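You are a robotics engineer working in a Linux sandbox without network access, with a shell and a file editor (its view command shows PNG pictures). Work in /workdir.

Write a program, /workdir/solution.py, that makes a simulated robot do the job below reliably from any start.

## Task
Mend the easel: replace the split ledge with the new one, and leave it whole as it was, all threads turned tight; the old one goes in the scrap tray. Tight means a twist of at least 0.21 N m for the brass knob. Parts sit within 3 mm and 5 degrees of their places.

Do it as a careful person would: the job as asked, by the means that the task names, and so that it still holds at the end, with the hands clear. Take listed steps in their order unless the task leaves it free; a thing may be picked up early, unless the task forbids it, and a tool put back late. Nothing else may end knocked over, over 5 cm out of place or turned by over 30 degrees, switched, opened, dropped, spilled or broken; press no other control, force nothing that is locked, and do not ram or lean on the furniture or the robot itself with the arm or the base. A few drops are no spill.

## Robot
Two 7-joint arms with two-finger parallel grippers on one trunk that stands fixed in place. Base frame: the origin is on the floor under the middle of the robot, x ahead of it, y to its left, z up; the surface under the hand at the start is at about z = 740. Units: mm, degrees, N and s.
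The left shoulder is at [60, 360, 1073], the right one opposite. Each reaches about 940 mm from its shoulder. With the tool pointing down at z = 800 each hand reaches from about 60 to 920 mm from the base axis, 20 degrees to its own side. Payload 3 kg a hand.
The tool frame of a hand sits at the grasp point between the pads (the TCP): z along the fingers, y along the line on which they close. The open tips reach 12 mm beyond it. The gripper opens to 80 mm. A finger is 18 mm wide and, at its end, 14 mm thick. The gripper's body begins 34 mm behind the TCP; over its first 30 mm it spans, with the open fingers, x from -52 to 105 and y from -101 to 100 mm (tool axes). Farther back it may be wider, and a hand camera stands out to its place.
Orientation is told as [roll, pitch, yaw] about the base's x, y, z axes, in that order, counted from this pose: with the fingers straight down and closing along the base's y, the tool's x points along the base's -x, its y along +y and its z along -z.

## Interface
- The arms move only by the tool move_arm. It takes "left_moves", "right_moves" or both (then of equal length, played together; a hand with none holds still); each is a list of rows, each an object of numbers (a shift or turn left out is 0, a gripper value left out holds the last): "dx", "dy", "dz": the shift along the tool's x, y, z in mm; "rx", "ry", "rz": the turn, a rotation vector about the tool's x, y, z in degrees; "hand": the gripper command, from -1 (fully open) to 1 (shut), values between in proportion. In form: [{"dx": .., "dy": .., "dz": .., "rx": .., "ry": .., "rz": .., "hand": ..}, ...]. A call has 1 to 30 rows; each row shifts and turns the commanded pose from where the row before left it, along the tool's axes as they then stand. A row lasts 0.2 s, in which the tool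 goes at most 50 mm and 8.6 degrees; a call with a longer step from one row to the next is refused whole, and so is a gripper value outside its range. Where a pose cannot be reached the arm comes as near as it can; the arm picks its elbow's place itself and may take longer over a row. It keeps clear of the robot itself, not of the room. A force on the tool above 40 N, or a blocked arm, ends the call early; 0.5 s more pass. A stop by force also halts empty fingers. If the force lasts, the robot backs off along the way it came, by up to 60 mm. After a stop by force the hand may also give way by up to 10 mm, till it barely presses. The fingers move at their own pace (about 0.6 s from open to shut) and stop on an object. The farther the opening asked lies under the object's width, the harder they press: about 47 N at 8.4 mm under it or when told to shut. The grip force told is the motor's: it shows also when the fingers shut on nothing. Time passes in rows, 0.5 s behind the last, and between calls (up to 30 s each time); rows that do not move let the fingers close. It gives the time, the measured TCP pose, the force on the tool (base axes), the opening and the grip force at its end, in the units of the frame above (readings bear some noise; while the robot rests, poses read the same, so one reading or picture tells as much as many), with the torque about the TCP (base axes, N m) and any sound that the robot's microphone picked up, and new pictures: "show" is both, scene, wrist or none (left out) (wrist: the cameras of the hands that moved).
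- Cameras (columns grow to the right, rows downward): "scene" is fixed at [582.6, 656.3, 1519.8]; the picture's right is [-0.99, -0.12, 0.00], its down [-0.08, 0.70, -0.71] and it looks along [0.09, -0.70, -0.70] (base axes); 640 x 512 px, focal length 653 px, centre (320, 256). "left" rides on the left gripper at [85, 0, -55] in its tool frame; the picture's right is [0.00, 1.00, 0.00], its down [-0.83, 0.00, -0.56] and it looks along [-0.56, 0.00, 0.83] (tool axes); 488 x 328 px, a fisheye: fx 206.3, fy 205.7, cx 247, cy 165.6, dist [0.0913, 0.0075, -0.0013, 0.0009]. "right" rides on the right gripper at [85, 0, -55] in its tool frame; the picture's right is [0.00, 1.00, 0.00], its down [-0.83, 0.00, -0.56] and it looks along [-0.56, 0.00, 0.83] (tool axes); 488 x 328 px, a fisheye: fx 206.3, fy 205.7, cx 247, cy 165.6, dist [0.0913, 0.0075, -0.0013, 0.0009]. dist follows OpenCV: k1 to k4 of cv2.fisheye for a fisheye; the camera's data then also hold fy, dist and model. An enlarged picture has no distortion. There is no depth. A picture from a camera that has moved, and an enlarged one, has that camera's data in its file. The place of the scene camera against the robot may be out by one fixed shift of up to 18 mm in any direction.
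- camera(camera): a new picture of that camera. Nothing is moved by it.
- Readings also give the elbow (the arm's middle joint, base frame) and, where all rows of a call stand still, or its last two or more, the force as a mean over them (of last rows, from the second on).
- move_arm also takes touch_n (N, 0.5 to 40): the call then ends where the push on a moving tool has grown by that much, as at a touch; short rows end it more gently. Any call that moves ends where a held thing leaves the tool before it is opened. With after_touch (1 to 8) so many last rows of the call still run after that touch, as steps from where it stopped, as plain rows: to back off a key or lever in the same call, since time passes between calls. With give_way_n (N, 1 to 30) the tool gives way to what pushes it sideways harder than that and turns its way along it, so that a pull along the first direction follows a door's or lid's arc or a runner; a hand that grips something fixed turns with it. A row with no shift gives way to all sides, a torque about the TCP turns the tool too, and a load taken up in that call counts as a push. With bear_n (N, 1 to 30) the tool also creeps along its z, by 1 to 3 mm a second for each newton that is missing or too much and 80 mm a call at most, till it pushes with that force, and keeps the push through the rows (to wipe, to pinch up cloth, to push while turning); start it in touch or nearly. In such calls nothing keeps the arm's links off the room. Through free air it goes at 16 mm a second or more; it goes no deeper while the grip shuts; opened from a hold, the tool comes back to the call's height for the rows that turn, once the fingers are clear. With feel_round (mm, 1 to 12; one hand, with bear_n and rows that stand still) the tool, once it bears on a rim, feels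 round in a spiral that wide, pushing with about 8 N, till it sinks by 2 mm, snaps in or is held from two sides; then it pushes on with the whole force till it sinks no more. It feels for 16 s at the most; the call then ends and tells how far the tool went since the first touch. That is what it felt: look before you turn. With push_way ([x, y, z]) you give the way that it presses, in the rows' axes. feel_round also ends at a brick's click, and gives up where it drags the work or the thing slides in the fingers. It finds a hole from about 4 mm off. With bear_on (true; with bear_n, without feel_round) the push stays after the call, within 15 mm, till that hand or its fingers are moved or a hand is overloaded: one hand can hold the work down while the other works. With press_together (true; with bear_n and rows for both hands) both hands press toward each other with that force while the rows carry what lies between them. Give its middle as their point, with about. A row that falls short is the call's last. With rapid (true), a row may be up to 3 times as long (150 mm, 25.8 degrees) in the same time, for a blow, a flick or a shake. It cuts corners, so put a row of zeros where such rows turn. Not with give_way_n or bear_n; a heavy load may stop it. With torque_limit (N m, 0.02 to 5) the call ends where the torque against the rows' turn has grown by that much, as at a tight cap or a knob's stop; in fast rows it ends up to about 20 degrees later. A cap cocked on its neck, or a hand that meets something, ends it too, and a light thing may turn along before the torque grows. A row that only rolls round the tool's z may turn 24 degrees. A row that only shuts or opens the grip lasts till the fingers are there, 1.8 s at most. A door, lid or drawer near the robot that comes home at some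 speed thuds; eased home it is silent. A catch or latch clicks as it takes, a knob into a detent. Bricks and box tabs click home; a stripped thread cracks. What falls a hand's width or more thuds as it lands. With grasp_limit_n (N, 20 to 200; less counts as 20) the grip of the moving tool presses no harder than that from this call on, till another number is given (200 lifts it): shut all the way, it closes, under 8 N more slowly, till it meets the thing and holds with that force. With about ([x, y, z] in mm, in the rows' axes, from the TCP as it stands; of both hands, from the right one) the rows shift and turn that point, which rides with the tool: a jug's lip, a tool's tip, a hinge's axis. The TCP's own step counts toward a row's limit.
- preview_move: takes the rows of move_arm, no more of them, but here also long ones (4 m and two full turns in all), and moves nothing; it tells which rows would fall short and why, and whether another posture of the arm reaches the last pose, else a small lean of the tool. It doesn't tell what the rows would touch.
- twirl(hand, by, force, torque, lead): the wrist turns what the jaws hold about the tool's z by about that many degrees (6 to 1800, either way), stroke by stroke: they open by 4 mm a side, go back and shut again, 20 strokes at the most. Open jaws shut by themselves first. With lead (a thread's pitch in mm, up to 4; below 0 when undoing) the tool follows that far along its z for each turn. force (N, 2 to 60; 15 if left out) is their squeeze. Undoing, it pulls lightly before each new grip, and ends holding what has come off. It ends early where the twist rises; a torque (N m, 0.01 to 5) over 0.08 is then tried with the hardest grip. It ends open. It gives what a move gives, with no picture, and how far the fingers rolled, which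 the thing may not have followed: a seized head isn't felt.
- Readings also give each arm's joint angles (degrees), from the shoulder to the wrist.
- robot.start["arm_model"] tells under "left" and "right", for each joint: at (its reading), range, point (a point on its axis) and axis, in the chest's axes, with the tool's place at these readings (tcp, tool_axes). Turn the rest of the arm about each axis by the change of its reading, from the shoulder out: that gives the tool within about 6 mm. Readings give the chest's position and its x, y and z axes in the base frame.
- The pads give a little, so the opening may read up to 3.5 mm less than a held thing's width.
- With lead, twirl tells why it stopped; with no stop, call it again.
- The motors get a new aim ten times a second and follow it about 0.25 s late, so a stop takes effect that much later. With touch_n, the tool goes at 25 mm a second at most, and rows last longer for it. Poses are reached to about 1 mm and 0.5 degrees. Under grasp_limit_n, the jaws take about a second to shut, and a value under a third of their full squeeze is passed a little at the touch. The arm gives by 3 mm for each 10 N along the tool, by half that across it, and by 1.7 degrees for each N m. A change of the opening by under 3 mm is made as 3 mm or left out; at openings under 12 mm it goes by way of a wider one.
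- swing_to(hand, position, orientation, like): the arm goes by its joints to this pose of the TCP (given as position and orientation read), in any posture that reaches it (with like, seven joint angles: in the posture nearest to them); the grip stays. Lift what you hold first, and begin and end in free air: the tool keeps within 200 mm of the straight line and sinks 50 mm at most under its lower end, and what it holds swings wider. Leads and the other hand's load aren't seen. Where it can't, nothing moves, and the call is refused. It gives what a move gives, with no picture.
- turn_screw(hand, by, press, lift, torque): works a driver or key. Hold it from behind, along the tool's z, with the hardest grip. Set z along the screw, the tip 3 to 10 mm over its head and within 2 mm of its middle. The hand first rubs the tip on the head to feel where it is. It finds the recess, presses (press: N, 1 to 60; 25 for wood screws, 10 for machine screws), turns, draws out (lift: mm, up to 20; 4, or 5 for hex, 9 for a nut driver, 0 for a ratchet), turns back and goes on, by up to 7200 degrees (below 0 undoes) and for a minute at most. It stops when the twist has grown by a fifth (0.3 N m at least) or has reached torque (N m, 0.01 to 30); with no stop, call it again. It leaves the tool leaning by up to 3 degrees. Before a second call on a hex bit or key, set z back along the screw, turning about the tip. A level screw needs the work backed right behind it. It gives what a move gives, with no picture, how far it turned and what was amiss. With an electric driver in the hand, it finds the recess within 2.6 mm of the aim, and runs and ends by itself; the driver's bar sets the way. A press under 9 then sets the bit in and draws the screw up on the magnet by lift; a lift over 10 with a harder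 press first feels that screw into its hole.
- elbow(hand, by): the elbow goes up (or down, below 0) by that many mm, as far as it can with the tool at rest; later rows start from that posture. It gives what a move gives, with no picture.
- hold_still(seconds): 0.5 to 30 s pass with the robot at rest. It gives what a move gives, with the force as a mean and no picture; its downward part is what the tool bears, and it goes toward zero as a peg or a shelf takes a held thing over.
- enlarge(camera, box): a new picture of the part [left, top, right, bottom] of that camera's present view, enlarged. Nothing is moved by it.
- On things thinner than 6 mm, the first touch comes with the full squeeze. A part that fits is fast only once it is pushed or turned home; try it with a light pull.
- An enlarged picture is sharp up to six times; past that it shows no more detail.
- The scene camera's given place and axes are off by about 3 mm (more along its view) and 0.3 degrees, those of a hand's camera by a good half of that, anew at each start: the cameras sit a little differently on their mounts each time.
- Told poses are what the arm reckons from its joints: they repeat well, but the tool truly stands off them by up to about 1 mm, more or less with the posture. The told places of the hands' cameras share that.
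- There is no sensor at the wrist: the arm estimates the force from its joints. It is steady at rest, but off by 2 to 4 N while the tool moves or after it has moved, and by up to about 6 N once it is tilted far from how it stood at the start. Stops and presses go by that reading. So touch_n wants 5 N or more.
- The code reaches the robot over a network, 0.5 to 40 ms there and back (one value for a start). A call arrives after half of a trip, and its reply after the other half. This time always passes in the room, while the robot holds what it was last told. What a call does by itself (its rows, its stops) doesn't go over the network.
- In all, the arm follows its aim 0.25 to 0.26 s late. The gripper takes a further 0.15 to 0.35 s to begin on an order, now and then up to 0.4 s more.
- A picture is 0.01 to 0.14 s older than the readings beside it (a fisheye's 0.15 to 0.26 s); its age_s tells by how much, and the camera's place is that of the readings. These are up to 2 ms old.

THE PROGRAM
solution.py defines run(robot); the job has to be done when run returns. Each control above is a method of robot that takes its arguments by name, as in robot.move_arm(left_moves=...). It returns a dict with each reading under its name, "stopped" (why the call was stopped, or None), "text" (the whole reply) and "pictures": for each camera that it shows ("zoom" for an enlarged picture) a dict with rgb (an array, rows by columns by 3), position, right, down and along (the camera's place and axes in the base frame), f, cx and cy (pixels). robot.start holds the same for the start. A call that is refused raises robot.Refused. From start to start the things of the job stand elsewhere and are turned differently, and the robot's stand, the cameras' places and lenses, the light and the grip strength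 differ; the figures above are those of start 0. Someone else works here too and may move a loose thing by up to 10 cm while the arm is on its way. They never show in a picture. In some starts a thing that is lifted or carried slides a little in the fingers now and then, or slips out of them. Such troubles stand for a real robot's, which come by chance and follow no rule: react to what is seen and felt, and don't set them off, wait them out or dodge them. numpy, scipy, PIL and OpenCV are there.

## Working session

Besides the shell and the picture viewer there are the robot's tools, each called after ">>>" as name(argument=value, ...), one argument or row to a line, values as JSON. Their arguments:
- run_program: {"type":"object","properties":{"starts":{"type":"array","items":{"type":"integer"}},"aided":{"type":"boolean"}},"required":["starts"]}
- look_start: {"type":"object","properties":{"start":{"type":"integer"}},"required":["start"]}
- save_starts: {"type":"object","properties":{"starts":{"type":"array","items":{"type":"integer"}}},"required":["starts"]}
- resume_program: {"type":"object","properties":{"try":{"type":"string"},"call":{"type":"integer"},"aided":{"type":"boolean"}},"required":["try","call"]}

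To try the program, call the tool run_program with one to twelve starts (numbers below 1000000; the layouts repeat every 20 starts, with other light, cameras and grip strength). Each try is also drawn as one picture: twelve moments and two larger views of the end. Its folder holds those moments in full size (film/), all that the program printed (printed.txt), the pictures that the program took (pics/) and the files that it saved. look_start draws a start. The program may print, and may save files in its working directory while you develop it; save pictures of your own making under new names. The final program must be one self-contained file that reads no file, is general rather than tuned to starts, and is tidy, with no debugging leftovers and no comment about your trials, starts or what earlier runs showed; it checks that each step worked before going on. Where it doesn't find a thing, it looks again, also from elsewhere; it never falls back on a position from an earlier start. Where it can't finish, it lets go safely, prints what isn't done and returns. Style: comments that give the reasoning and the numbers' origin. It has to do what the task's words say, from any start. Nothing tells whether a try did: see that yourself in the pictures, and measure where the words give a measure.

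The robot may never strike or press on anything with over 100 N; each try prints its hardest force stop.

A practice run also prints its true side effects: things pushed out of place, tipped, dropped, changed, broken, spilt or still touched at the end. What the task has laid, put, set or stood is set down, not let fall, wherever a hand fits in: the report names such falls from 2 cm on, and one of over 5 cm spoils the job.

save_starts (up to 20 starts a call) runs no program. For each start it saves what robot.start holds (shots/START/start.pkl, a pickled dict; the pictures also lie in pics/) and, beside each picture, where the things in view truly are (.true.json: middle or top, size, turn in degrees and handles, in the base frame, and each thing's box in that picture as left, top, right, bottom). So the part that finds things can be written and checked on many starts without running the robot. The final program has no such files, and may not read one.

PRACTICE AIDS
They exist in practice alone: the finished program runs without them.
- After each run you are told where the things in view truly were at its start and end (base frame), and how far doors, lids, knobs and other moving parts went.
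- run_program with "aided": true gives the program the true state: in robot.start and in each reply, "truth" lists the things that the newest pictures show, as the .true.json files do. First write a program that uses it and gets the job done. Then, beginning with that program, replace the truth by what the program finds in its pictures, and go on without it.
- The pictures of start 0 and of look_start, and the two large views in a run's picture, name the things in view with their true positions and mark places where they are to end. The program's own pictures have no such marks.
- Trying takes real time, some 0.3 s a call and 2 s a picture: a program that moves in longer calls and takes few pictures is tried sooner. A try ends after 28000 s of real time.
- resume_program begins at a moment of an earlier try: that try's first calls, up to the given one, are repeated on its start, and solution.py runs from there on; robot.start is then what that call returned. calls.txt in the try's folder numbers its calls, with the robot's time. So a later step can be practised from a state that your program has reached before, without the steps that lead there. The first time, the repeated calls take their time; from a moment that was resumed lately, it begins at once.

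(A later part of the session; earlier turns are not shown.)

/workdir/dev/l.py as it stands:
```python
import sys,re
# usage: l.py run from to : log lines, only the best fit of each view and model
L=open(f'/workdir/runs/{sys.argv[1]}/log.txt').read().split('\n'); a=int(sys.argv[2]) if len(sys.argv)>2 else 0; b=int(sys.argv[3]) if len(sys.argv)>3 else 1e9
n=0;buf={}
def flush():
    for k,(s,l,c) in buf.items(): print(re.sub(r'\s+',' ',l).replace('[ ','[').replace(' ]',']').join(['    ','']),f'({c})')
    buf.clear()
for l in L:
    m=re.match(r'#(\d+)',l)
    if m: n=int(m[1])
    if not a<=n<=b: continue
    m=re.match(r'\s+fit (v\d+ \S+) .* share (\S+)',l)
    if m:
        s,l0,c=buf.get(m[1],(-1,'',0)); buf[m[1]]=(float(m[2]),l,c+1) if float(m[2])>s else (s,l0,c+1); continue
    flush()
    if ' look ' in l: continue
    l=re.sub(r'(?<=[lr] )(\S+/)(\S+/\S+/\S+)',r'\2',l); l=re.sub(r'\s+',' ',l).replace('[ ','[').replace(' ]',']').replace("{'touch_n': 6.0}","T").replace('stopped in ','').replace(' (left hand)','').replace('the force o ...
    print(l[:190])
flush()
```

```bash
cd /workdir; n=$(grep -B1 "^!! scrap" runs/026_start16/log.txt | head -1 | sed 's/#\([0-9]*\).*/\1/'); python3 dev/l.py 026_start16 $((n-4)) $((n+24)) | cut -c1-170;  python3 dev/l.py 026_start13 232 248 | cut -c1-150
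```

```text
#323 555s r reach_round/feel_to/move T [500.7 28.3 812.2] [-0.2 0.3 90.7] F[-1.6 -0.6 -1.1] Tz -0.03 w48.0 g0.0 q7 -28 el[289. -276.2 1290.] 
     fit v324 LEDGE [520.44 37.43 783.62] [0. 0. 0.82] share 0.77 moved [0.44 1.76 -1.68] (3)
 ends v324 LEDGE 0.68
#325 556s r pick/reach_round/move T [500.3 29. 811.] [0. -0.1 90.7] F[-1.1 -0.7 2.3] Tz -0.05 w48.0 g0.1 q7 -29 el[290. -277.1 1290.1] 
#326 558s r pick/clasp/set_fingers [500.4 28.9 811.1] [-0.1 0. 90.7] F[-2.2 -0.4 3.4] Tz -0.03 w29.3 g43.0 q7 -29 el[290. -277.1 1290.1] 
#327 560s r draw_off/feel_to/move T [500.9 28.4 855.2] [-0.2 -0.1 90.7] F[0.1 -0.6 0.6] Tz -0.15 w0.0 g29.9 q7 -31 el[270.1 -285.9 1312.1] STOP row 10 (right hand): the h
!! scrap Setback('the split ledge slipped out of the fingers')
#328 561s r _do/back_off/set_fingers [500.9 28.4 854.9] [-0.1 -0.1 90.7] F[-0.3 -1.8 -0.4] Tz -0.14 w18.0 g0.2 q7 -31 el[270.1 -285.9 1312.1] 
#329 563s r withdraw/rise/move [500.4 28.1 927.8] [-0.1 -0.1 90.7] F[0.7 0.5 -1.4] Tz -0.13 w18.0 g0.1 q7 -36 el[233.1 -296.9 1343.] 
== scrap split ledge
== check_seat right split ledge
#330 564s r go/travel/move [490. 35.6 1014.8] [-0.1 -0.1 90.7] F[-1. -0.9 -2.7] Tz -0.1 w18.0 g0.0 q7 -41 el[186.9 -301. 1367.8] 
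     fit v331 EASEL [519.97 36.28 749.3] [0. 0. 0.34] share 0.52 moved [-0.03 0.6 0.] (3)
     fit v331 LEDGE [520.18 35.71 785.3] [0. 0. 0.33] share 0.72 moved [0.21 -0.57 0.] (1)
 off 0.6062820064132508
#332 568s r go/travel/move [500. 28.4 1003.5] [-0.1 -0.1 90.2] F[-2. -1.4 -1.6] Tz -0.06 w18.0 g0.1 q7 -41 el[195.9 -302.1 1363.9] 
     fit v333 EASEL [520.09 36.09 749.3] [0. 0. 0.28] share 0.57 moved [0.12 -0.19 0.] (3)
#334 573s r go/travel/move [500.4 27.6 1004.6] [0.3 0.2 90.2] F[-1.3 0. -1.] Tz -0.03 w18.0 g0.2 q7 -41 el[195.9 -302.1 1363.9] 
     fit v335 EASEL [520.59 36. 749.3] [0. 0. 0.27] share 0.57 moved [0.5 -0.09 0.] (3)
#336 577s r pick/reach_round/set_fingers [500.4 27.6 1004.6] [0.3 0.2 90.2] F[-1.2 0.2 -0.9] Tz -0.03 w48.0 g0.1 q7 -41 el[195.9 -302.1 1363.9] 
#337 578s r go/travel/move [500.5 28.4 927.8] [-0.2 0. 90.2] F[-1. 0.3 -1.5] Tz -0.09 w48.0 g0.1 q7 -36 el[232. -296. 1343.1] 
#338 584s r reach_round/feel_to/move T [500.6 27.5 820.1] [-0.2 0. 90.2] F[-1.1 -1.9 0.9] Tz -0.02 w48.0 g0.0 q7 -29 el[284.1 -276.9 1296.] 
#339 585s r reach_round/feel_to/move T [500.8 27.9 812.2] [-0.2 0. 90.2] F[0.9 -1.4 -0.7] Tz 0.0 w48.0 g0.1 q7 -29 el[287. -275.1 1291.9] 
     fit v340 LEDGE [520.86 36.29 783.56] [0. 0. 0.24] share 0.79 moved [0.27 0.29 -1.74] (3)
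 ends v340 LEDGE 0.78
#341 586s r pick/reach_round/move T [500.9 27.9 811.2] [0.1 0.2 90.2] F[-0.6 -0.7 1.9] Tz 0.02 w48.0 g0.1 q7 -29 el[288.1 -273.9 1291.] 
#342 588s r pick/clasp/set_fingers [500.8 28.1 811.3] [0.3 0. 90.6] F[0.4 0.3 0.6] Tz 0.03 w29.3 g42.9 q7 -30 el[288.1 -274.6 1290.1] 
#343 594s r draw_off/feel_to/move T [502.1 27.9 955.2] [0.5 0.1 90.5] F[-1.3 -1.4 -1.7] Tz -0.14 w29.3 g42.5 q7 -38 el[221.9 -301.1 1350.1] 
#344 596s r draw_off/feel_to/move T [501.8 28.3 975.5] [0.5 0.1 90.5] F[-1.6 -2.3 -1.5] Tz -0.19 w29.3 g43.0 q7 -39 el[212. -302.1 1356.] 
#345 596s r withdraw/rise/move [501.5 28.1 991.5] [0.5 0.1 90.5] F[0.3 2.1 -2.6] Tz -0.17 w29.3 g43.0 q7 -40 el[203.9 -303. 1360.2] 
== find_tray right
#346 599s r go/travel/move [416.2 -201. 991.2] [0. 0. 90.2] F[0.1 -0.2 -0.7] Tz -0.21 w29.3 g42.9 q7 -79 el[-1. -309.1 1390.] 
#347 600s r go/travel/move [415.8 -201.7 964.4] [0. 0. 89.7] F[0.9 0.6 -0.7] Tz -0.23 w29.3 g43.2 q7 -78 el[18.9 -309.9 1393.1] 
 tray [415.89 -199.67 749.3] [0. 0. 0.08]
#349 603s r go/travel/move [411.3 -207. 826.8] [-0.3 -0.1 90.2] F[0. -1. -0.6] Tz -0.11 w29.3 g42.7 q7 -58 el[170.9 -339. 1379.9] 
== see_load right
     fit v350 LEDGE [431.61 -198.06 799.52] [0.08 -0.3 0.2] share 0.76 moved [0.19 0.71 0.34] (1)
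 ends v350 LEDGE 0.87
 ends v350 LEDGE 0.87
 in hand [-0.83 -0.19 0.4] [-0. 0.03 0.]
#351 606s r set_down/feel_to/move T [410.7 -208.5 788.5] [0.1 0.2 90.2] F[-0.8 -2.1 -1.2] Tz -0.07 w29.3 g42.7 q7 -45 el[218. -343. 1358.9] 
#232 393s l unscrew/begin_stroke/set_fingers [672.8 -67. 958.2] [-0.1 0.1 10.] F[0.1 -1.5 1.] Tz 0.0 w46.1 g0.1 q7 45 
#233 396s l unscrew/begin_stroke/roll [672.6 -67.4 958.9] [0.1 -0.1 -169.9] F[0.4 -2.2 2.4] Tz 0.03 w46.1 g0.1 q7 -124 
     fit v234 KNOB [672.84 -67.92 939.] [0. 0. -80.1] share 0.89 moved [0.05 -0.18 -0.06] (3)
 ends v234 KNOB 0.84
#235 398s l take_off/unscrew/begin_stroke [672.4 -67.4 958.] [0.1 -0.1 -169.9] F[-0.2 -0.3 1.7] Tz 0.09 w46.1 g0.1 q7 -124 
#236 399s l take_off/unscrew/set_fingers [672.4 -67.1 958.] [0.2 -0.1 -169.9] F[-0.5 -0.6 1.4] Tz 0.09 w27.2 g18.1 q7 -124 
#237 402s l take_off/unscrew/roll [672.9 -67.3 958.1] [-0.4 -0.2 10.1] F[-0.2 -1.2 1.2] Tz 0.07 w27.2 g18.0 q7 45 
#238 403s l unscrew/clasp/set_fingers [672.9 -67.2 958.1] [-0.3 -0.2 10.1] F[-0.2 -1.1 1.2] Tz 0.07 w26.9 g35.4 q7 45 
#239 404s l take_off/unscrew/comes_off [672.9 -67.3 960.1] [-0.4 -0.2 10.1] F[1. 0.2 0.6] Tz 0.01 w26.9 g35.2 q7 45 
#240 406s l unscrew/comes_off/move [672.4 -67.1 965.6] [-0.4 -0.2 10.1] F[-0.1 -2. 0.3] Tz 0.02 w26.9 g35.1 q7 45 
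#241 407s l draw_off/feel_to/move T [672.4 -67.2 967.5] [-0.4 -0.2 10.1] F[-0.6 -1.6 0.3] Tz -0.1 w26.9 g35.1 q7 45 
#242 408s l withdraw/rise/move [672.9 -66.9 982.5] [-0.3 0.2 10.1] F[0.9 -0.7 0.2] Tz 0.01 w26.9 g34.8 q7 45 
== park left
#243 412s l go/travel/move [600.9 364. 984.6] [0.2 0.1 -90.] F[1.6 -1.7 0.7] Tz 0.1 w26.9 g35.0 q7 -90 
#244 414s l go/travel/move [600.8 364. 818.2] [0.2 0. -89.9] F[1.2 -1.3 1.9] Tz 0.02 w26.9 g34.5 q7 -90 
== see_load left
     fit v245 KNOB [600.43 362.9 798.95] [0. -0.2 0.1] share 0.94 moved [-0.44 -1.43 -0.25] (1)
 ends v245 KNOB 0.93
 ends v245 KNOB 0.93
 in hand [-1.09 -0.44 0.25] [-0. 0. 0.]
#246 417s l set_down/feel_to/move T [600.9 364.8 776.9] [-0.3 0.1 -89.4] F[-0.1 -1.4 1.5] Tz 0.03 w26.9 g35.7 q7 -90 
#247 419s l set_down/feel_to/move T [600.9 365.7 768.] [0.2 0. -89.9] F[-0.2 -1.1 1.3] Tz 0.04 w26.9 g35.3 q7 -90 STOP row 9: touch; the commanded pos
#248 421s l set_down/feel_to/move T [600.7 365.1 767.9] [0.2 0. -89.9] F[-0.3 -2.2 1.7] Tz 0.14 w26.9 g35.3 q7 -90 STOP row 4: touch; the commanded po
```

```bash
cd /workdir && ls && wc -l src/*.py && cat dev/build.sh && cat src/10_geometry.py src/20_parts.py
```

```text
__pycache__
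dev
pics
runs
shots
solution.py
src
src_021
start0
  170 src/10_geometry.py
   57 src/20_parts.py
  240 src/30_vision.py
  192 src/40_arm.py
  752 src/50_job.py
 1411 total
#!/bin/bash
cd /workdir
if [ "$1" = final ]; then cat src/*.py > solution.py; else cat src/*.py dev/tail.py $2 > solution.py; fi
python3 -m py_compile solution.py && wc -l solution.py
from contextlib import suppress
from functools import lru_cache

import cv2
import numpy as np
from scipy.spatial.transform import Rotation

# ---------------------------------------------------------------------------
# Poses are 4x4 matrices in mm; angles are in degrees.
# ---------------------------------------------------------------------------


def pose(at=(0, 0, 0), yaw=0.0, turn=None):
    T = np.eye(4)
    T[:3, :3] = Rotation.from_rotvec([0, 0, yaw] if turn is None else turn, degrees=True).as_matrix()
    T[:3, 3] = at
    return T


def inv(T):
    out = np.eye(4)
    out[:3, :3] = T[:3, :3].T
    out[:3, 3] = -T[:3, :3].T @ T[:3, 3]
    return out


def apply(T, points):
    return np.asarray(points, float) @ T[:3, :3].T + T[:3, 3]


def turn_of(T):
    return Rotation.from_matrix(T[:3, :3]).as_rotvec(degrees=True)


def yaw_of(T):
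    """Heading of a part, from its long (y) axis."""
    return np.degrees(np.arctan2(-T[0, 1], T[1, 1]))


def tilt_of(T):
    return np.degrees(np.arccos(np.clip(T[2, 2], -1, 1)))


def wrap(angle):
    return (angle + 180) % 360 - 180


def shifted(T, by):
    return pose(by) @ T


def norm(v):
    return np.linalg.norm(v, axis=-1)


class Shape:
    """A solid of boxes (x0, x1, y0, y1, z0, z1) and upright posts (x, y, r, z0, z1).

    Holes are given like posts and only add their rims to the outline.
    """

    def __init__(self, boxes=(), posts=(), holes=(), spacing=2.0):
        self.boxes = np.array(boxes, float).reshape(-1, 3, 2)
        self.posts = np.array(posts, float).reshape(-1, 5)
        self.spacing = spacing
        points, tangents = [], []
        for box in self.boxes:
            for axis in range(3):
                a, b = [k for k in range(3) if k != axis]
                for i in range(2):
                    for j in range(2):
                        run = self._spread(*box[axis])
                        P = np.zeros((len(run), 3))
                        P[:, axis], P[:, a], P[:, b] = run, box[a, i], box[b, j]
                        # A crease has solid in one or three of the four quarters round it.
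                        solid = sum(self.contains(P + 0.05 * (s * np.eye(3)[a] + t * np.eye(3)[b]))
                                    for s in (-1, 1) for t in (-1, 1))
                        P = P[solid % 2 == 1]
                        points.append(P)
                        tangents.append(np.tile(np.eye(3)[axis], (len(P), 1)))
        for x, y, r, z0, z1 in [*self.posts, *holes]:
            angle = self._spread(0, 2 * np.pi * r, 0.75) / r
            c, s = np.cos(angle), np.sin(angle)
            for z in (z0, z1):
                points.append(np.c_[x + r * c, y + r * s, 0 * c + z])
                tangents.append(np.c_[-s, c, 0 * c])
        self.points, self.tangents = np.vstack(points), np.vstack(tangents)
        self.low, self.high = self.points.min(0), self.points.max(0)
        self.middle = (self.low + self.high) / 2
        self.blocks = [*self.boxes, *(np.array([(x - r, x + r), (y - r, y + r), (z0, z1)])
                                      for x, y, r, z0, z1 in self.posts)]

    def _spread(self, start, end, density=1.0):
        n = max(1, int((end - start) / (self.spacing * density)))
        return start + (np.arange(n) + 0.5) * (end - start) / n

    def contains(self, P):
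        inside = np.zeros(len(P), bool)
        for box in self.boxes:
            inside |= ((P > box[:, 0]) & (P < box[:, 1])).all(1)
        for x, y, r, z0, z1 in self.posts:
            inside |= (norm(P[:, :2] - (x, y)) < r) & (P[:, 2] > z0) & (P[:, 2] < z1)
        return inside.astype(int)

    def distance(self, P):
        """Least distance from any of the points to the solid (0 inside)."""
        gaps = [norm(np.maximum(np.maximum(box[:, 0] - P, P - box[:, 1]), 0)).min() for box in self.boxes]
        for x, y, r, z0, z1 in self.posts:
            radial = np.maximum(norm(P[:, :2] - (x, y)) - r, 0)
            gaps.append(np.hypot(radial, np.maximum(np.maximum(z0 - P[:, 2], P[:, 2] - z1), 0)).min())
        return min(gaps)

    def hides(self, P, eye, margin):
        """Which of the points the solid, grown by the margin, hides from the eye."""
        ray = eye - P
        ray = np.where(np.abs(ray) < 1e-9, 1e-9, ray)
        hidden = np.zeros(len(P), bool)
        for box in self.boxes:
            t0, t1 = (box[:, 0] - margin - P) / ray, (box[:, 1] + margin - P) / ray
            hidden |= np.maximum(np.minimum(t0, t1).max(1), 0) < np.minimum(np.maximum(t0, t1).min(1), 1)
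        for x, y, r, z0, z1 in self.posts:
            offset = P[:, :2] - (x, y)
            a = (ray[:, :2] ** 2).sum(1)
            b = (offset * ray[:, :2]).sum(1)
            square = b * b - a * ((offset ** 2).sum(1) - (r + margin) ** 2)
            root = np.sqrt(np.maximum(square, 0))
            t0, t1 = (z0 - margin - P[:, 2]) / ray[:, 2], (z1 + margin - P[:, 2]) / ray[:, 2]
            enter = np.maximum(np.maximum((-b - root) / a, np.minimum(t0, t1)), 0)
            leave = np.minimum(np.minimum((-b + root) / a, np.maximum(t0, t1)), 1)
            hidden |= (square > 0) & (enter < leave)
        return hidden

    def outline(self, eye):
        """The edge points, with their directions, that an eye at this place sees."""
        points, tangents = [self.points], [self.tangents]
        for x, y, r, z0, z1 in self.posts:
            away = eye[:2] - (x, y)
            spread = np.arccos(min(r / max(norm(away), 1e-6), 1.0))
            z = self._spread(z0, z1, 0.75)
            for angle in np.arctan2(away[1], away[0]) + np.array([-spread, spread]):
                points.append(np.c_[0 * z + x + r * np.cos(angle), 0 * z + y + r * np.sin(angle), z])
                tangents.append(np.tile([0.0, 0.0, 1.0], (len(z), 1)))
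        points, tangents = np.vstack(points), np.vstack(tangents)
        seen = ~self.hides(points, eye, -0.05)
        return points[seen], tangents[seen]


def gap(bodies, others):
    """Least distance between two lists of (shape, pose), looked at up to 60 mm."""
    least = 60.0
    for a, A in bodies:
        for b, B in others:
            between = inv(B) @ A
            if norm(apply(between, a.middle) - b.middle) < (norm(a.high - a.low) + norm(b.high - b.low)) / 2 + least:
                least = min(least, b.distance(apply(between, a.points)), a.distance(apply(inv(between), b.points)))
    return least


def rise_to_clear(points, others, margin):
    """How far the points have to rise to pass over the (shape, pose) list by the margin."""
    rise = -np.inf
    for shape, T in others:
        local, up = apply(inv(T), points), np.where(np.abs(T[2, :3]) < 1e-9, 1e-9, T[2, :3])
        for block in shape.blocks:
            t0, t1 = (block[:, 0] - margin - local) / up, (block[:, 1] + margin - local) / up
            enter, leave = np.minimum(t0, t1).max(1), np.maximum(t0, t1).min(1)
            rise = max(rise, leave[enter < leave].max(initial=-np.inf))
    return rise


# ---------------------------------------------------------------------------
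# The parts, measured in enlarged pictures. Each has its origin on its
# underside, midway between the rods if it has holes for them; x points to the
# easel's back and y along it.
# ---------------------------------------------------------------------------
ROD_Y = 55.0
STUD_TOP = 193.0
KNOB_Z = 184.0  # a knob that is screwed home; its thread takes 6 mm higher
BOARD_Z = 749.0  # the 9 mm work board on a table at about 740; felt more exactly later


def both(make):
    return [make(side) for side in (-1, 1)]


def span(side, near, far):
    return sorted((side * near, side * far))


# The foot's edges are rounded, so its outline lies a little inside its 110 x 170 x 16.
FOOT = Shape(boxes=[(-59.7, 49.7, -84.7, 84.7, 0.5, 15.7)] + both(lambda s: (-32, 10, *span(s, 44, 66), 15.7, 36)),
             spacing=3.0)
# The rods are what parts are aimed at, so their outline is set closely, to weigh more in a fit.
RODS = Shape(posts=both(lambda s: (0, s * ROD_Y, 6, 36, 170.5)) + both(lambda s: (0, s * ROD_Y, 3, 172, 192.2)),
             spacing=0.8)
LEDGE = Shape(boxes=[(-35, 13, -80, 80, 0, 14), (-35, -30, -80, 80, 14, 22), (-9.5, -5, -40, 40, 14, 22)]
              + both(lambda s: (-30, -12.2, *span(s, 62.2, 80), 14, 22)),
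              holes=both(lambda s: (0, s * ROD_Y, 6.9, 0, 14)))
CANVAS = Shape(boxes=[(-8, 8, -60, 60, 0, 90)])
HOLDER = Shape(boxes=[(-35, 13, -72, 72, 0, 14), (-35, -30, -45, 45, -7, 0)],
               holes=both(lambda s: (0, s * ROD_Y, 6.9, 0, 14)))
CROWN = Shape(boxes=[(-12, 12, -72, 72, 0, 12)], holes=both(lambda s: (0, s * ROD_Y, 3.75, 0, 12)))
KNOB = Shape(posts=[(0, 0, 8, 0, 12), (0, 0, 13.8, 12, 22)], spacing=1.2)
TRAY = Shape(boxes=[(-60, 60, -115, 115, 0, 3)] + both(lambda s: (*span(s, 57, 60), -115, 115, 3, 28))
             + both(lambda s: (-57, 57, *span(s, 112, 115), 3, 28)), spacing=4.0)
LEAFLET = Shape(boxes=[(0, 1, -210, 210, 0, 297)], spacing=8.0)  # A3; it leans back by 30 degrees
LITTER = Shape(boxes=[(0, 1200, -800, 800, 0, 28)], spacing=500.0)  # as high as the tray and any lying part


@lru_cache
def hand_shape(opening):
    """The gripper in its tool frame: from the data sheet, and from pictures for the fingers."""
    half = opening / 2
    return Shape(boxes=[(-20, 20, -101, 100, -50, -34), (-32, 32, -101, 100, -100, -50),  # body
                        (-52, -30, -21, 21, -92, -45), (30, 70, -8, 8, -105, -60),  # back box, camera arm
                        (66, 105, -16, 16, -75, -36)]  # camera
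                 + both(lambda s: (-9, 9, *span(s, half, half + 15), -10, 12))
                 + both(lambda s: (-11, 11, *span(s, half + 4, half + 28), -34, -10)),
                 posts=[(0, 0, 44, -260, -112)], spacing=6.0)


@lru_cache
def finger_shape(opening):
    """What of the gripper can hide things from its own camera."""
    return Shape(boxes=np.delete(hand_shape(opening).boxes, [3, 4], axis=0), spacing=50.0)
```

```bash
cd /workdir && cat src/30_vision.py
```

```text
# ---------------------------------------------------------------------------
# Vision: a shape is found by laying its outline over the edges in pictures.
# ---------------------------------------------------------------------------


class View:
    """One picture with its camera, and the shapes that may stand in its way."""

    def __init__(self, picture, blockers=(), correction=np.eye(4)):
        self.frame = np.eye(4)
        axes = np.column_stack([picture[k] for k in ("right", "down", "along")])
        self.frame[:3, :3] = Rotation.from_matrix(axes).as_matrix()
        self.frame[:3, 3] = picture["position"]
        self.frame = correction @ self.frame
        self.focal = np.array([picture["f"], picture.get("fy", picture["f"])])
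        self.centre = np.array([picture["cx"], picture["cy"]])
        self.dist = picture["dist"] if picture.get("model") == "fisheye" else None
        self.rgb = np.asarray(picture["rgb"])
        self.size = np.array(self.rgb.shape[1::-1])
        self.blockers = list(blockers)
        self._edges = {}

    @property
    def eye(self):
        return self.frame[:3, 3]

    def project(self, points):
        """Pixel places, with pixel i reaching from i to i + 1."""
        local = (np.asarray(points, float) - self.eye) @ self.frame[:3, :3]
        if self.dist is None:
            return self.centre + self.focal * local[..., :2] / np.maximum(local[..., 2:], 1e-3)
        radius = np.maximum(norm(local[..., :2]), 1e-9)
        angle = np.minimum(np.arctan2(radius, local[..., 2]), 1.7)
        bent = angle * (1 + sum(k * angle ** (2 * i + 2) for i, k in enumerate(self.dist)))
        return self.centre + self.focal * local[..., :2] * (bent / radius)[..., None]

    def scale(self, point):
        """Pixels to the mm at that point."""
        return self.focal[0] / norm(np.asarray(point) - self.eye)

    def shows(self, uv, border=3):
        return ((uv > border) & (uv < self.size - border)).all(-1)

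    def free(self, points):
        seen = self.shows(self.project(points))
        for shape, T, margin in self.blockers:
            back = inv(T)
            seen &= ~shape.hides(apply(back, points), apply(back, self.eye), margin)
        return seen

    @staticmethod
    def sample(image, uv):
        flat = (uv.reshape(-1, 2) - 0.5).astype(np.float32)
        count = len(flat)
        flat = np.pad(flat, ((0, -count % 1024), (0, 0))).reshape(-1, 1024, 2)
        values = cv2.remap(image, flat, None, cv2.INTER_LINEAR, borderMode=cv2.BORDER_CONSTANT)
        return values.reshape(flat.size // 2, -1)[:count].reshape(*uv.shape[:-1], -1)

    def tints(self, points):
        """Colour without brightness, as log red/green and log green/blue; not a number at hidden points."""
        r, g, b = np.log(self.sample(cv2.blur(self.rgb, (3, 3)), self.project(points)) + 20.0).T
        return np.where(self.free(points)[:, None], np.c_[r - g, g - b], np.nan)

    def edges(self, blur):
        """The colour gradient's tensor (xx, xy, yy), in units of the picture's grain."""
        blur = round(max(blur, 1.0) * 2) / 2
        if blur not in self._edges:
            # Logarithms make an edge as strong in the shade as in the light. Differences of
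            # colour count double: they tell materials apart, and shadows hardly have any.
            r, g, b = cv2.split(np.log(cv2.GaussianBlur(self.rgb.astype(np.float32), (0, 0), blur) + 20))
            channels = cv2.merge([(r + g + b) / 3, 1.4 * (r - g), 1.4 * (g - b)])
            dx = cv2.Sobel(channels, cv2.CV_32F, 1, 0)
            dy = cv2.Sobel(channels, cv2.CV_32F, 0, 1)
            tensor = cv2.merge([(dx * dx).sum(2), (dx * dy).sum(2), (dy * dy).sum(2)])
            self._edges[blur] = tensor / max(np.median(tensor[..., 0] + tensor[..., 2]), 1e-6)
        return self._edges[blur]

    def across(self, uv, normal, blur):
        """Strength of the edge at uv across the normal, and that of a line crossing it."""
        xx, xy, yy = np.moveaxis(self.sample(self.edges(blur), uv), -1, 0)
        nx, ny = normal[..., 0], normal[..., 1]
        square = np.maximum(xx * nx * nx + 2 * xy * nx * ny + yy * ny * ny, 0)
        return np.sqrt(square), np.sqrt(np.maximum(xx + yy - square, 0))

    def normals(self, points, tangents):
        uv = self.project(points)
        along = self.project(points + 0.3 * tangents) - uv
        along /= np.maximum(norm(along), 1e-9)[..., None]
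        return uv, along[..., ::-1] * (-1, 1)

    def outline(self, model, T, blocked=True):
        """Visible edge points of the model (shapes with their poses in it), in the base frame."""
        placed = [(shape, T @ offset) for shape, offset in model]
        points, tangents = [], []
        for shape, at in placed:
            P, D = shape.outline(apply(inv(at), self.eye))
            P, D = apply(at, P), D @ at[:3, :3].T
            # An edge that runs almost toward the camera has no direction in the picture.
            sight = P - self.eye
            seen = np.abs((sight * D).sum(1)) < 0.97 * norm(sight)
            if blocked:
                seen &= self.free(P)
            for other, there in placed:
                if there is not at:
                    seen &= ~other.hides(apply(inv(there), P), apply(inv(there), self.eye), -0.05)
            points.append(P[seen])
            tangents.append(D[seen])
        return np.vstack(points), np.vstack(tangents)


def alone(shape):
    return [(shape, np.eye(4))]


def edge_marks(view, points, tangents, reach):
    """For each outline point, where the likeliest edge within reach (mm) crosses its normal."""
    uv, normal = view.normals(points, tangents)
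    pixels = np.maximum(reach * view.focal[0] / norm(points - view.eye), 2.0)
    steps = np.linspace(-1, 1, 21)
    line = uv[:, None] + (pixels[:, None] * steps)[..., None] * normal[:, None]
    strength, crossing = view.across(line, normal[:, None], min(np.median(pixels) / 5, 2.0))
    peak = (strength[:, 1:-1] >= strength[:, :-2]) & (strength[:, 1:-1] > strength[:, 2:])
    clean = np.maximum(strength - 2 * crossing, 0)[:, 1:-1] * peak
    best = np.argmax(np.sqrt(clean) * np.exp(-steps[1:-1] ** 2), axis=1)
    row = np.arange(len(points))
    before, top, after = (strength[row, best + k] for k in range(3))
    fraction = np.clip(0.5 * (before - after) / np.minimum(before - 2 * top + after, -1e-6), -0.5, 0.5)
    offset = pixels * (steps[best + 1] + fraction * (steps[1] - steps[0]))
    weight = np.clip((clean[row, best] - 1.5) / 5, 0, 1)
    return uv + offset[:, None] * normal, normal, weight


def residuals(model, T, views, reach):
    """The visible outline points, each with the way across its edge, its distance from it (mm) and its weight."""
    found = [(np.zeros((0, 3)), np.zeros((0, 3)), np.zeros(0), np.zeros(0))]
    for view in views:
        points, tangents = view.outline(model, T)
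        if len(points):
            marks, normal, weight = edge_marks(view, points, tangents, reach)
            uv = view.project(points)
            scale = view.focal[0] / norm(points - view.eye)
            slope = np.column_stack([((view.project(points + 0.1 * axis) - uv) * normal).sum(1) / 0.1
                                     for axis in np.eye(3)]) / scale[:, None]
            found.append((points, slope, ((marks - uv) * normal).sum(1) / scale, weight))
    return [np.concatenate(column) for column in zip(*found)]


def on_edge(error, weight, reach):
    return (weight > 0.05) & (np.abs(error) < 0.6 * reach)


def refine(model, T, views, freedom, reaches=(3.0, 2.0, 1.3, 0.9, 0.9)):
    """Least-squares fit of the model's pose to the edges near its outline.

    freedom: 6 x n, the allowed motions (shift, turn) about the model's origin, in base axes.
    Returns the pose and the share of the outline that lies on an edge.
    """
    share = 0.0
    for reach in reaches:
        points, slope, error, weight = residuals(model, T, views, reach)
        if len(points) < 12:
            return T, 0.0
        A = np.hstack([slope, np.radians(np.cross(points - T[:3, 3], slope))]) @ freedom
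        step = np.zeros(A.shape[1])
        for width in reach * np.array([1.0, 0.6, 0.4, 0.3, 0.3]):
            w = weight / (1 + ((error - A @ step) / width) ** 2) ** 2
            step = np.linalg.solve(A.T @ (A * w[:, None]) + 0.3 * np.eye(len(step)), A.T @ (w * error))
        motion = freedom @ step
        T = pose(T[:3, 3] + motion[:3], turn=motion[3:]) @ shifted(T, -T[:3, 3])
        share = np.mean(on_edge(error - A @ step, weight, reach))
    return T, share


def end_share(model, T, view, reach=0.9):
    """That share among the edges which fix the model along its length; the plain share, if few of them show."""
    _, slope, error, weight = residuals(model, T, [view], reach)
    hits = on_edge(error, weight, reach)
    ends = np.abs(slope @ T[:3, 1]) > np.abs(slope @ T[:3, 0])
    return (hits[ends].sum() + 12 * hits.mean()) / (ends.sum() + 12)


FREE = np.eye(6)
UPRIGHT = FREE[:, [0, 1, 2, 5]]
SLIDING = FREE[:, [0, 1, 5]]
SHIFTING = FREE[:, [0, 1, 2]]


def search(model, start, views, reach, turns, cell=2.0, keep=5):
    """The best few poses of the model within reach (mm) of the start, at any of the turns.

    Each picture is mapped onto level planes at the heights of the model's level edges. Sliding
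    the model over the table then only slides its edges in those maps, which is quick to try.
    """
    bins = 16
    corners = np.vstack([apply(start @ offset, shape.points) for shape, offset in model])
    slide = int(np.ceil(reach / cell))
    half = slide + int(norm(corners[:, :2] - start[:2, 3]).max() / cell) + 2
    ticks = cell * np.arange(-half, half + 1)
    grid = np.stack(np.meshgrid(start[0, 3] + ticks, start[1, 3] + ticks, [0.0], indexing="ij"), -1)[:, :, 0]
    maps = {}

    def edge_map(view, level):
        if (view, level) not in maps:
            plane = grid + (0, 0, level * cell)
            uv = view.project(plane)
            du, dv = view.project(plane + (1, 0, 0)) - uv, view.project(plane + (0, 1, 0)) - uv
            xx, xy, yy = np.moveaxis(view.sample(view.edges(0.4 * cell * view.scale(start[:3, 3])), uv), -1, 0)
            layers = []
            for angle in np.arange(bins) * np.pi / bins:
                tx, ty = np.moveaxis((np.cos(angle) * du + np.sin(angle) * dv).astype(np.float32), -1, 0)
                along = np.maximum((xx * tx * tx + 2 * xy * tx * ty + yy * ty * ty) / (tx * tx + ty * ty + 1e-9), 0)
                clean = np.sqrt(np.maximum(xx + yy - along, 0)) - 3 * np.sqrt(along)
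                layers.append(cv2.GaussianBlur(np.sqrt(np.clip((clean - 1.5) / 10, 0, 1)), (0, 0), 0.7))
            # Clutter has edges every way; only what stands out from that counts.
            free = view.free(plane.reshape(-1, 3)).reshape(plane.shape[:2])
            maps[view, level] = (np.array(layers) - np.mean(layers, axis=0)) * free
        return maps[view, level]

    poses = [pose(start[:3, 3], turn) @ shifted(start, -start[:3, 3]) for turn in turns]
    scores = np.zeros((len(poses), 2 * slide + 1, 2 * slide + 1), np.float32)
    for score, T in zip(scores, poses):
        count = 0
        for view in views:
            points, tangents = view.outline(model, T, blocked=False)
            level = np.flatnonzero(np.abs(tangents[:, 2]) < 0.5)
            for k in level[::max(1, len(level) // 200)]:
                i, j = np.round((points[k, :2] - start[:2, 3]) / cell).astype(int) + half - slide
                way = round(np.arctan2(tangents[k, 1], tangents[k, 0]) * bins / np.pi) % bins
                score += edge_map(view, round(points[k, 2] / cell))[way, i:i + len(score), j:j + len(score)]
                count += 1
        score /= max(count, 1)
    found = []
    for _ in range(keep):
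        k, i, j = np.unravel_index(np.argmax(scores), scores.shape)
        found.append(shifted(poses[k], (cell * (i - slide), cell * (j - slide), 0)))
        near = np.abs(wrap(np.array(turns) - turns[k])) < 12
        scores[near, max(i - 2, 0):i + 3, max(j - 2, 0):j + 3] = -1
    return found
```

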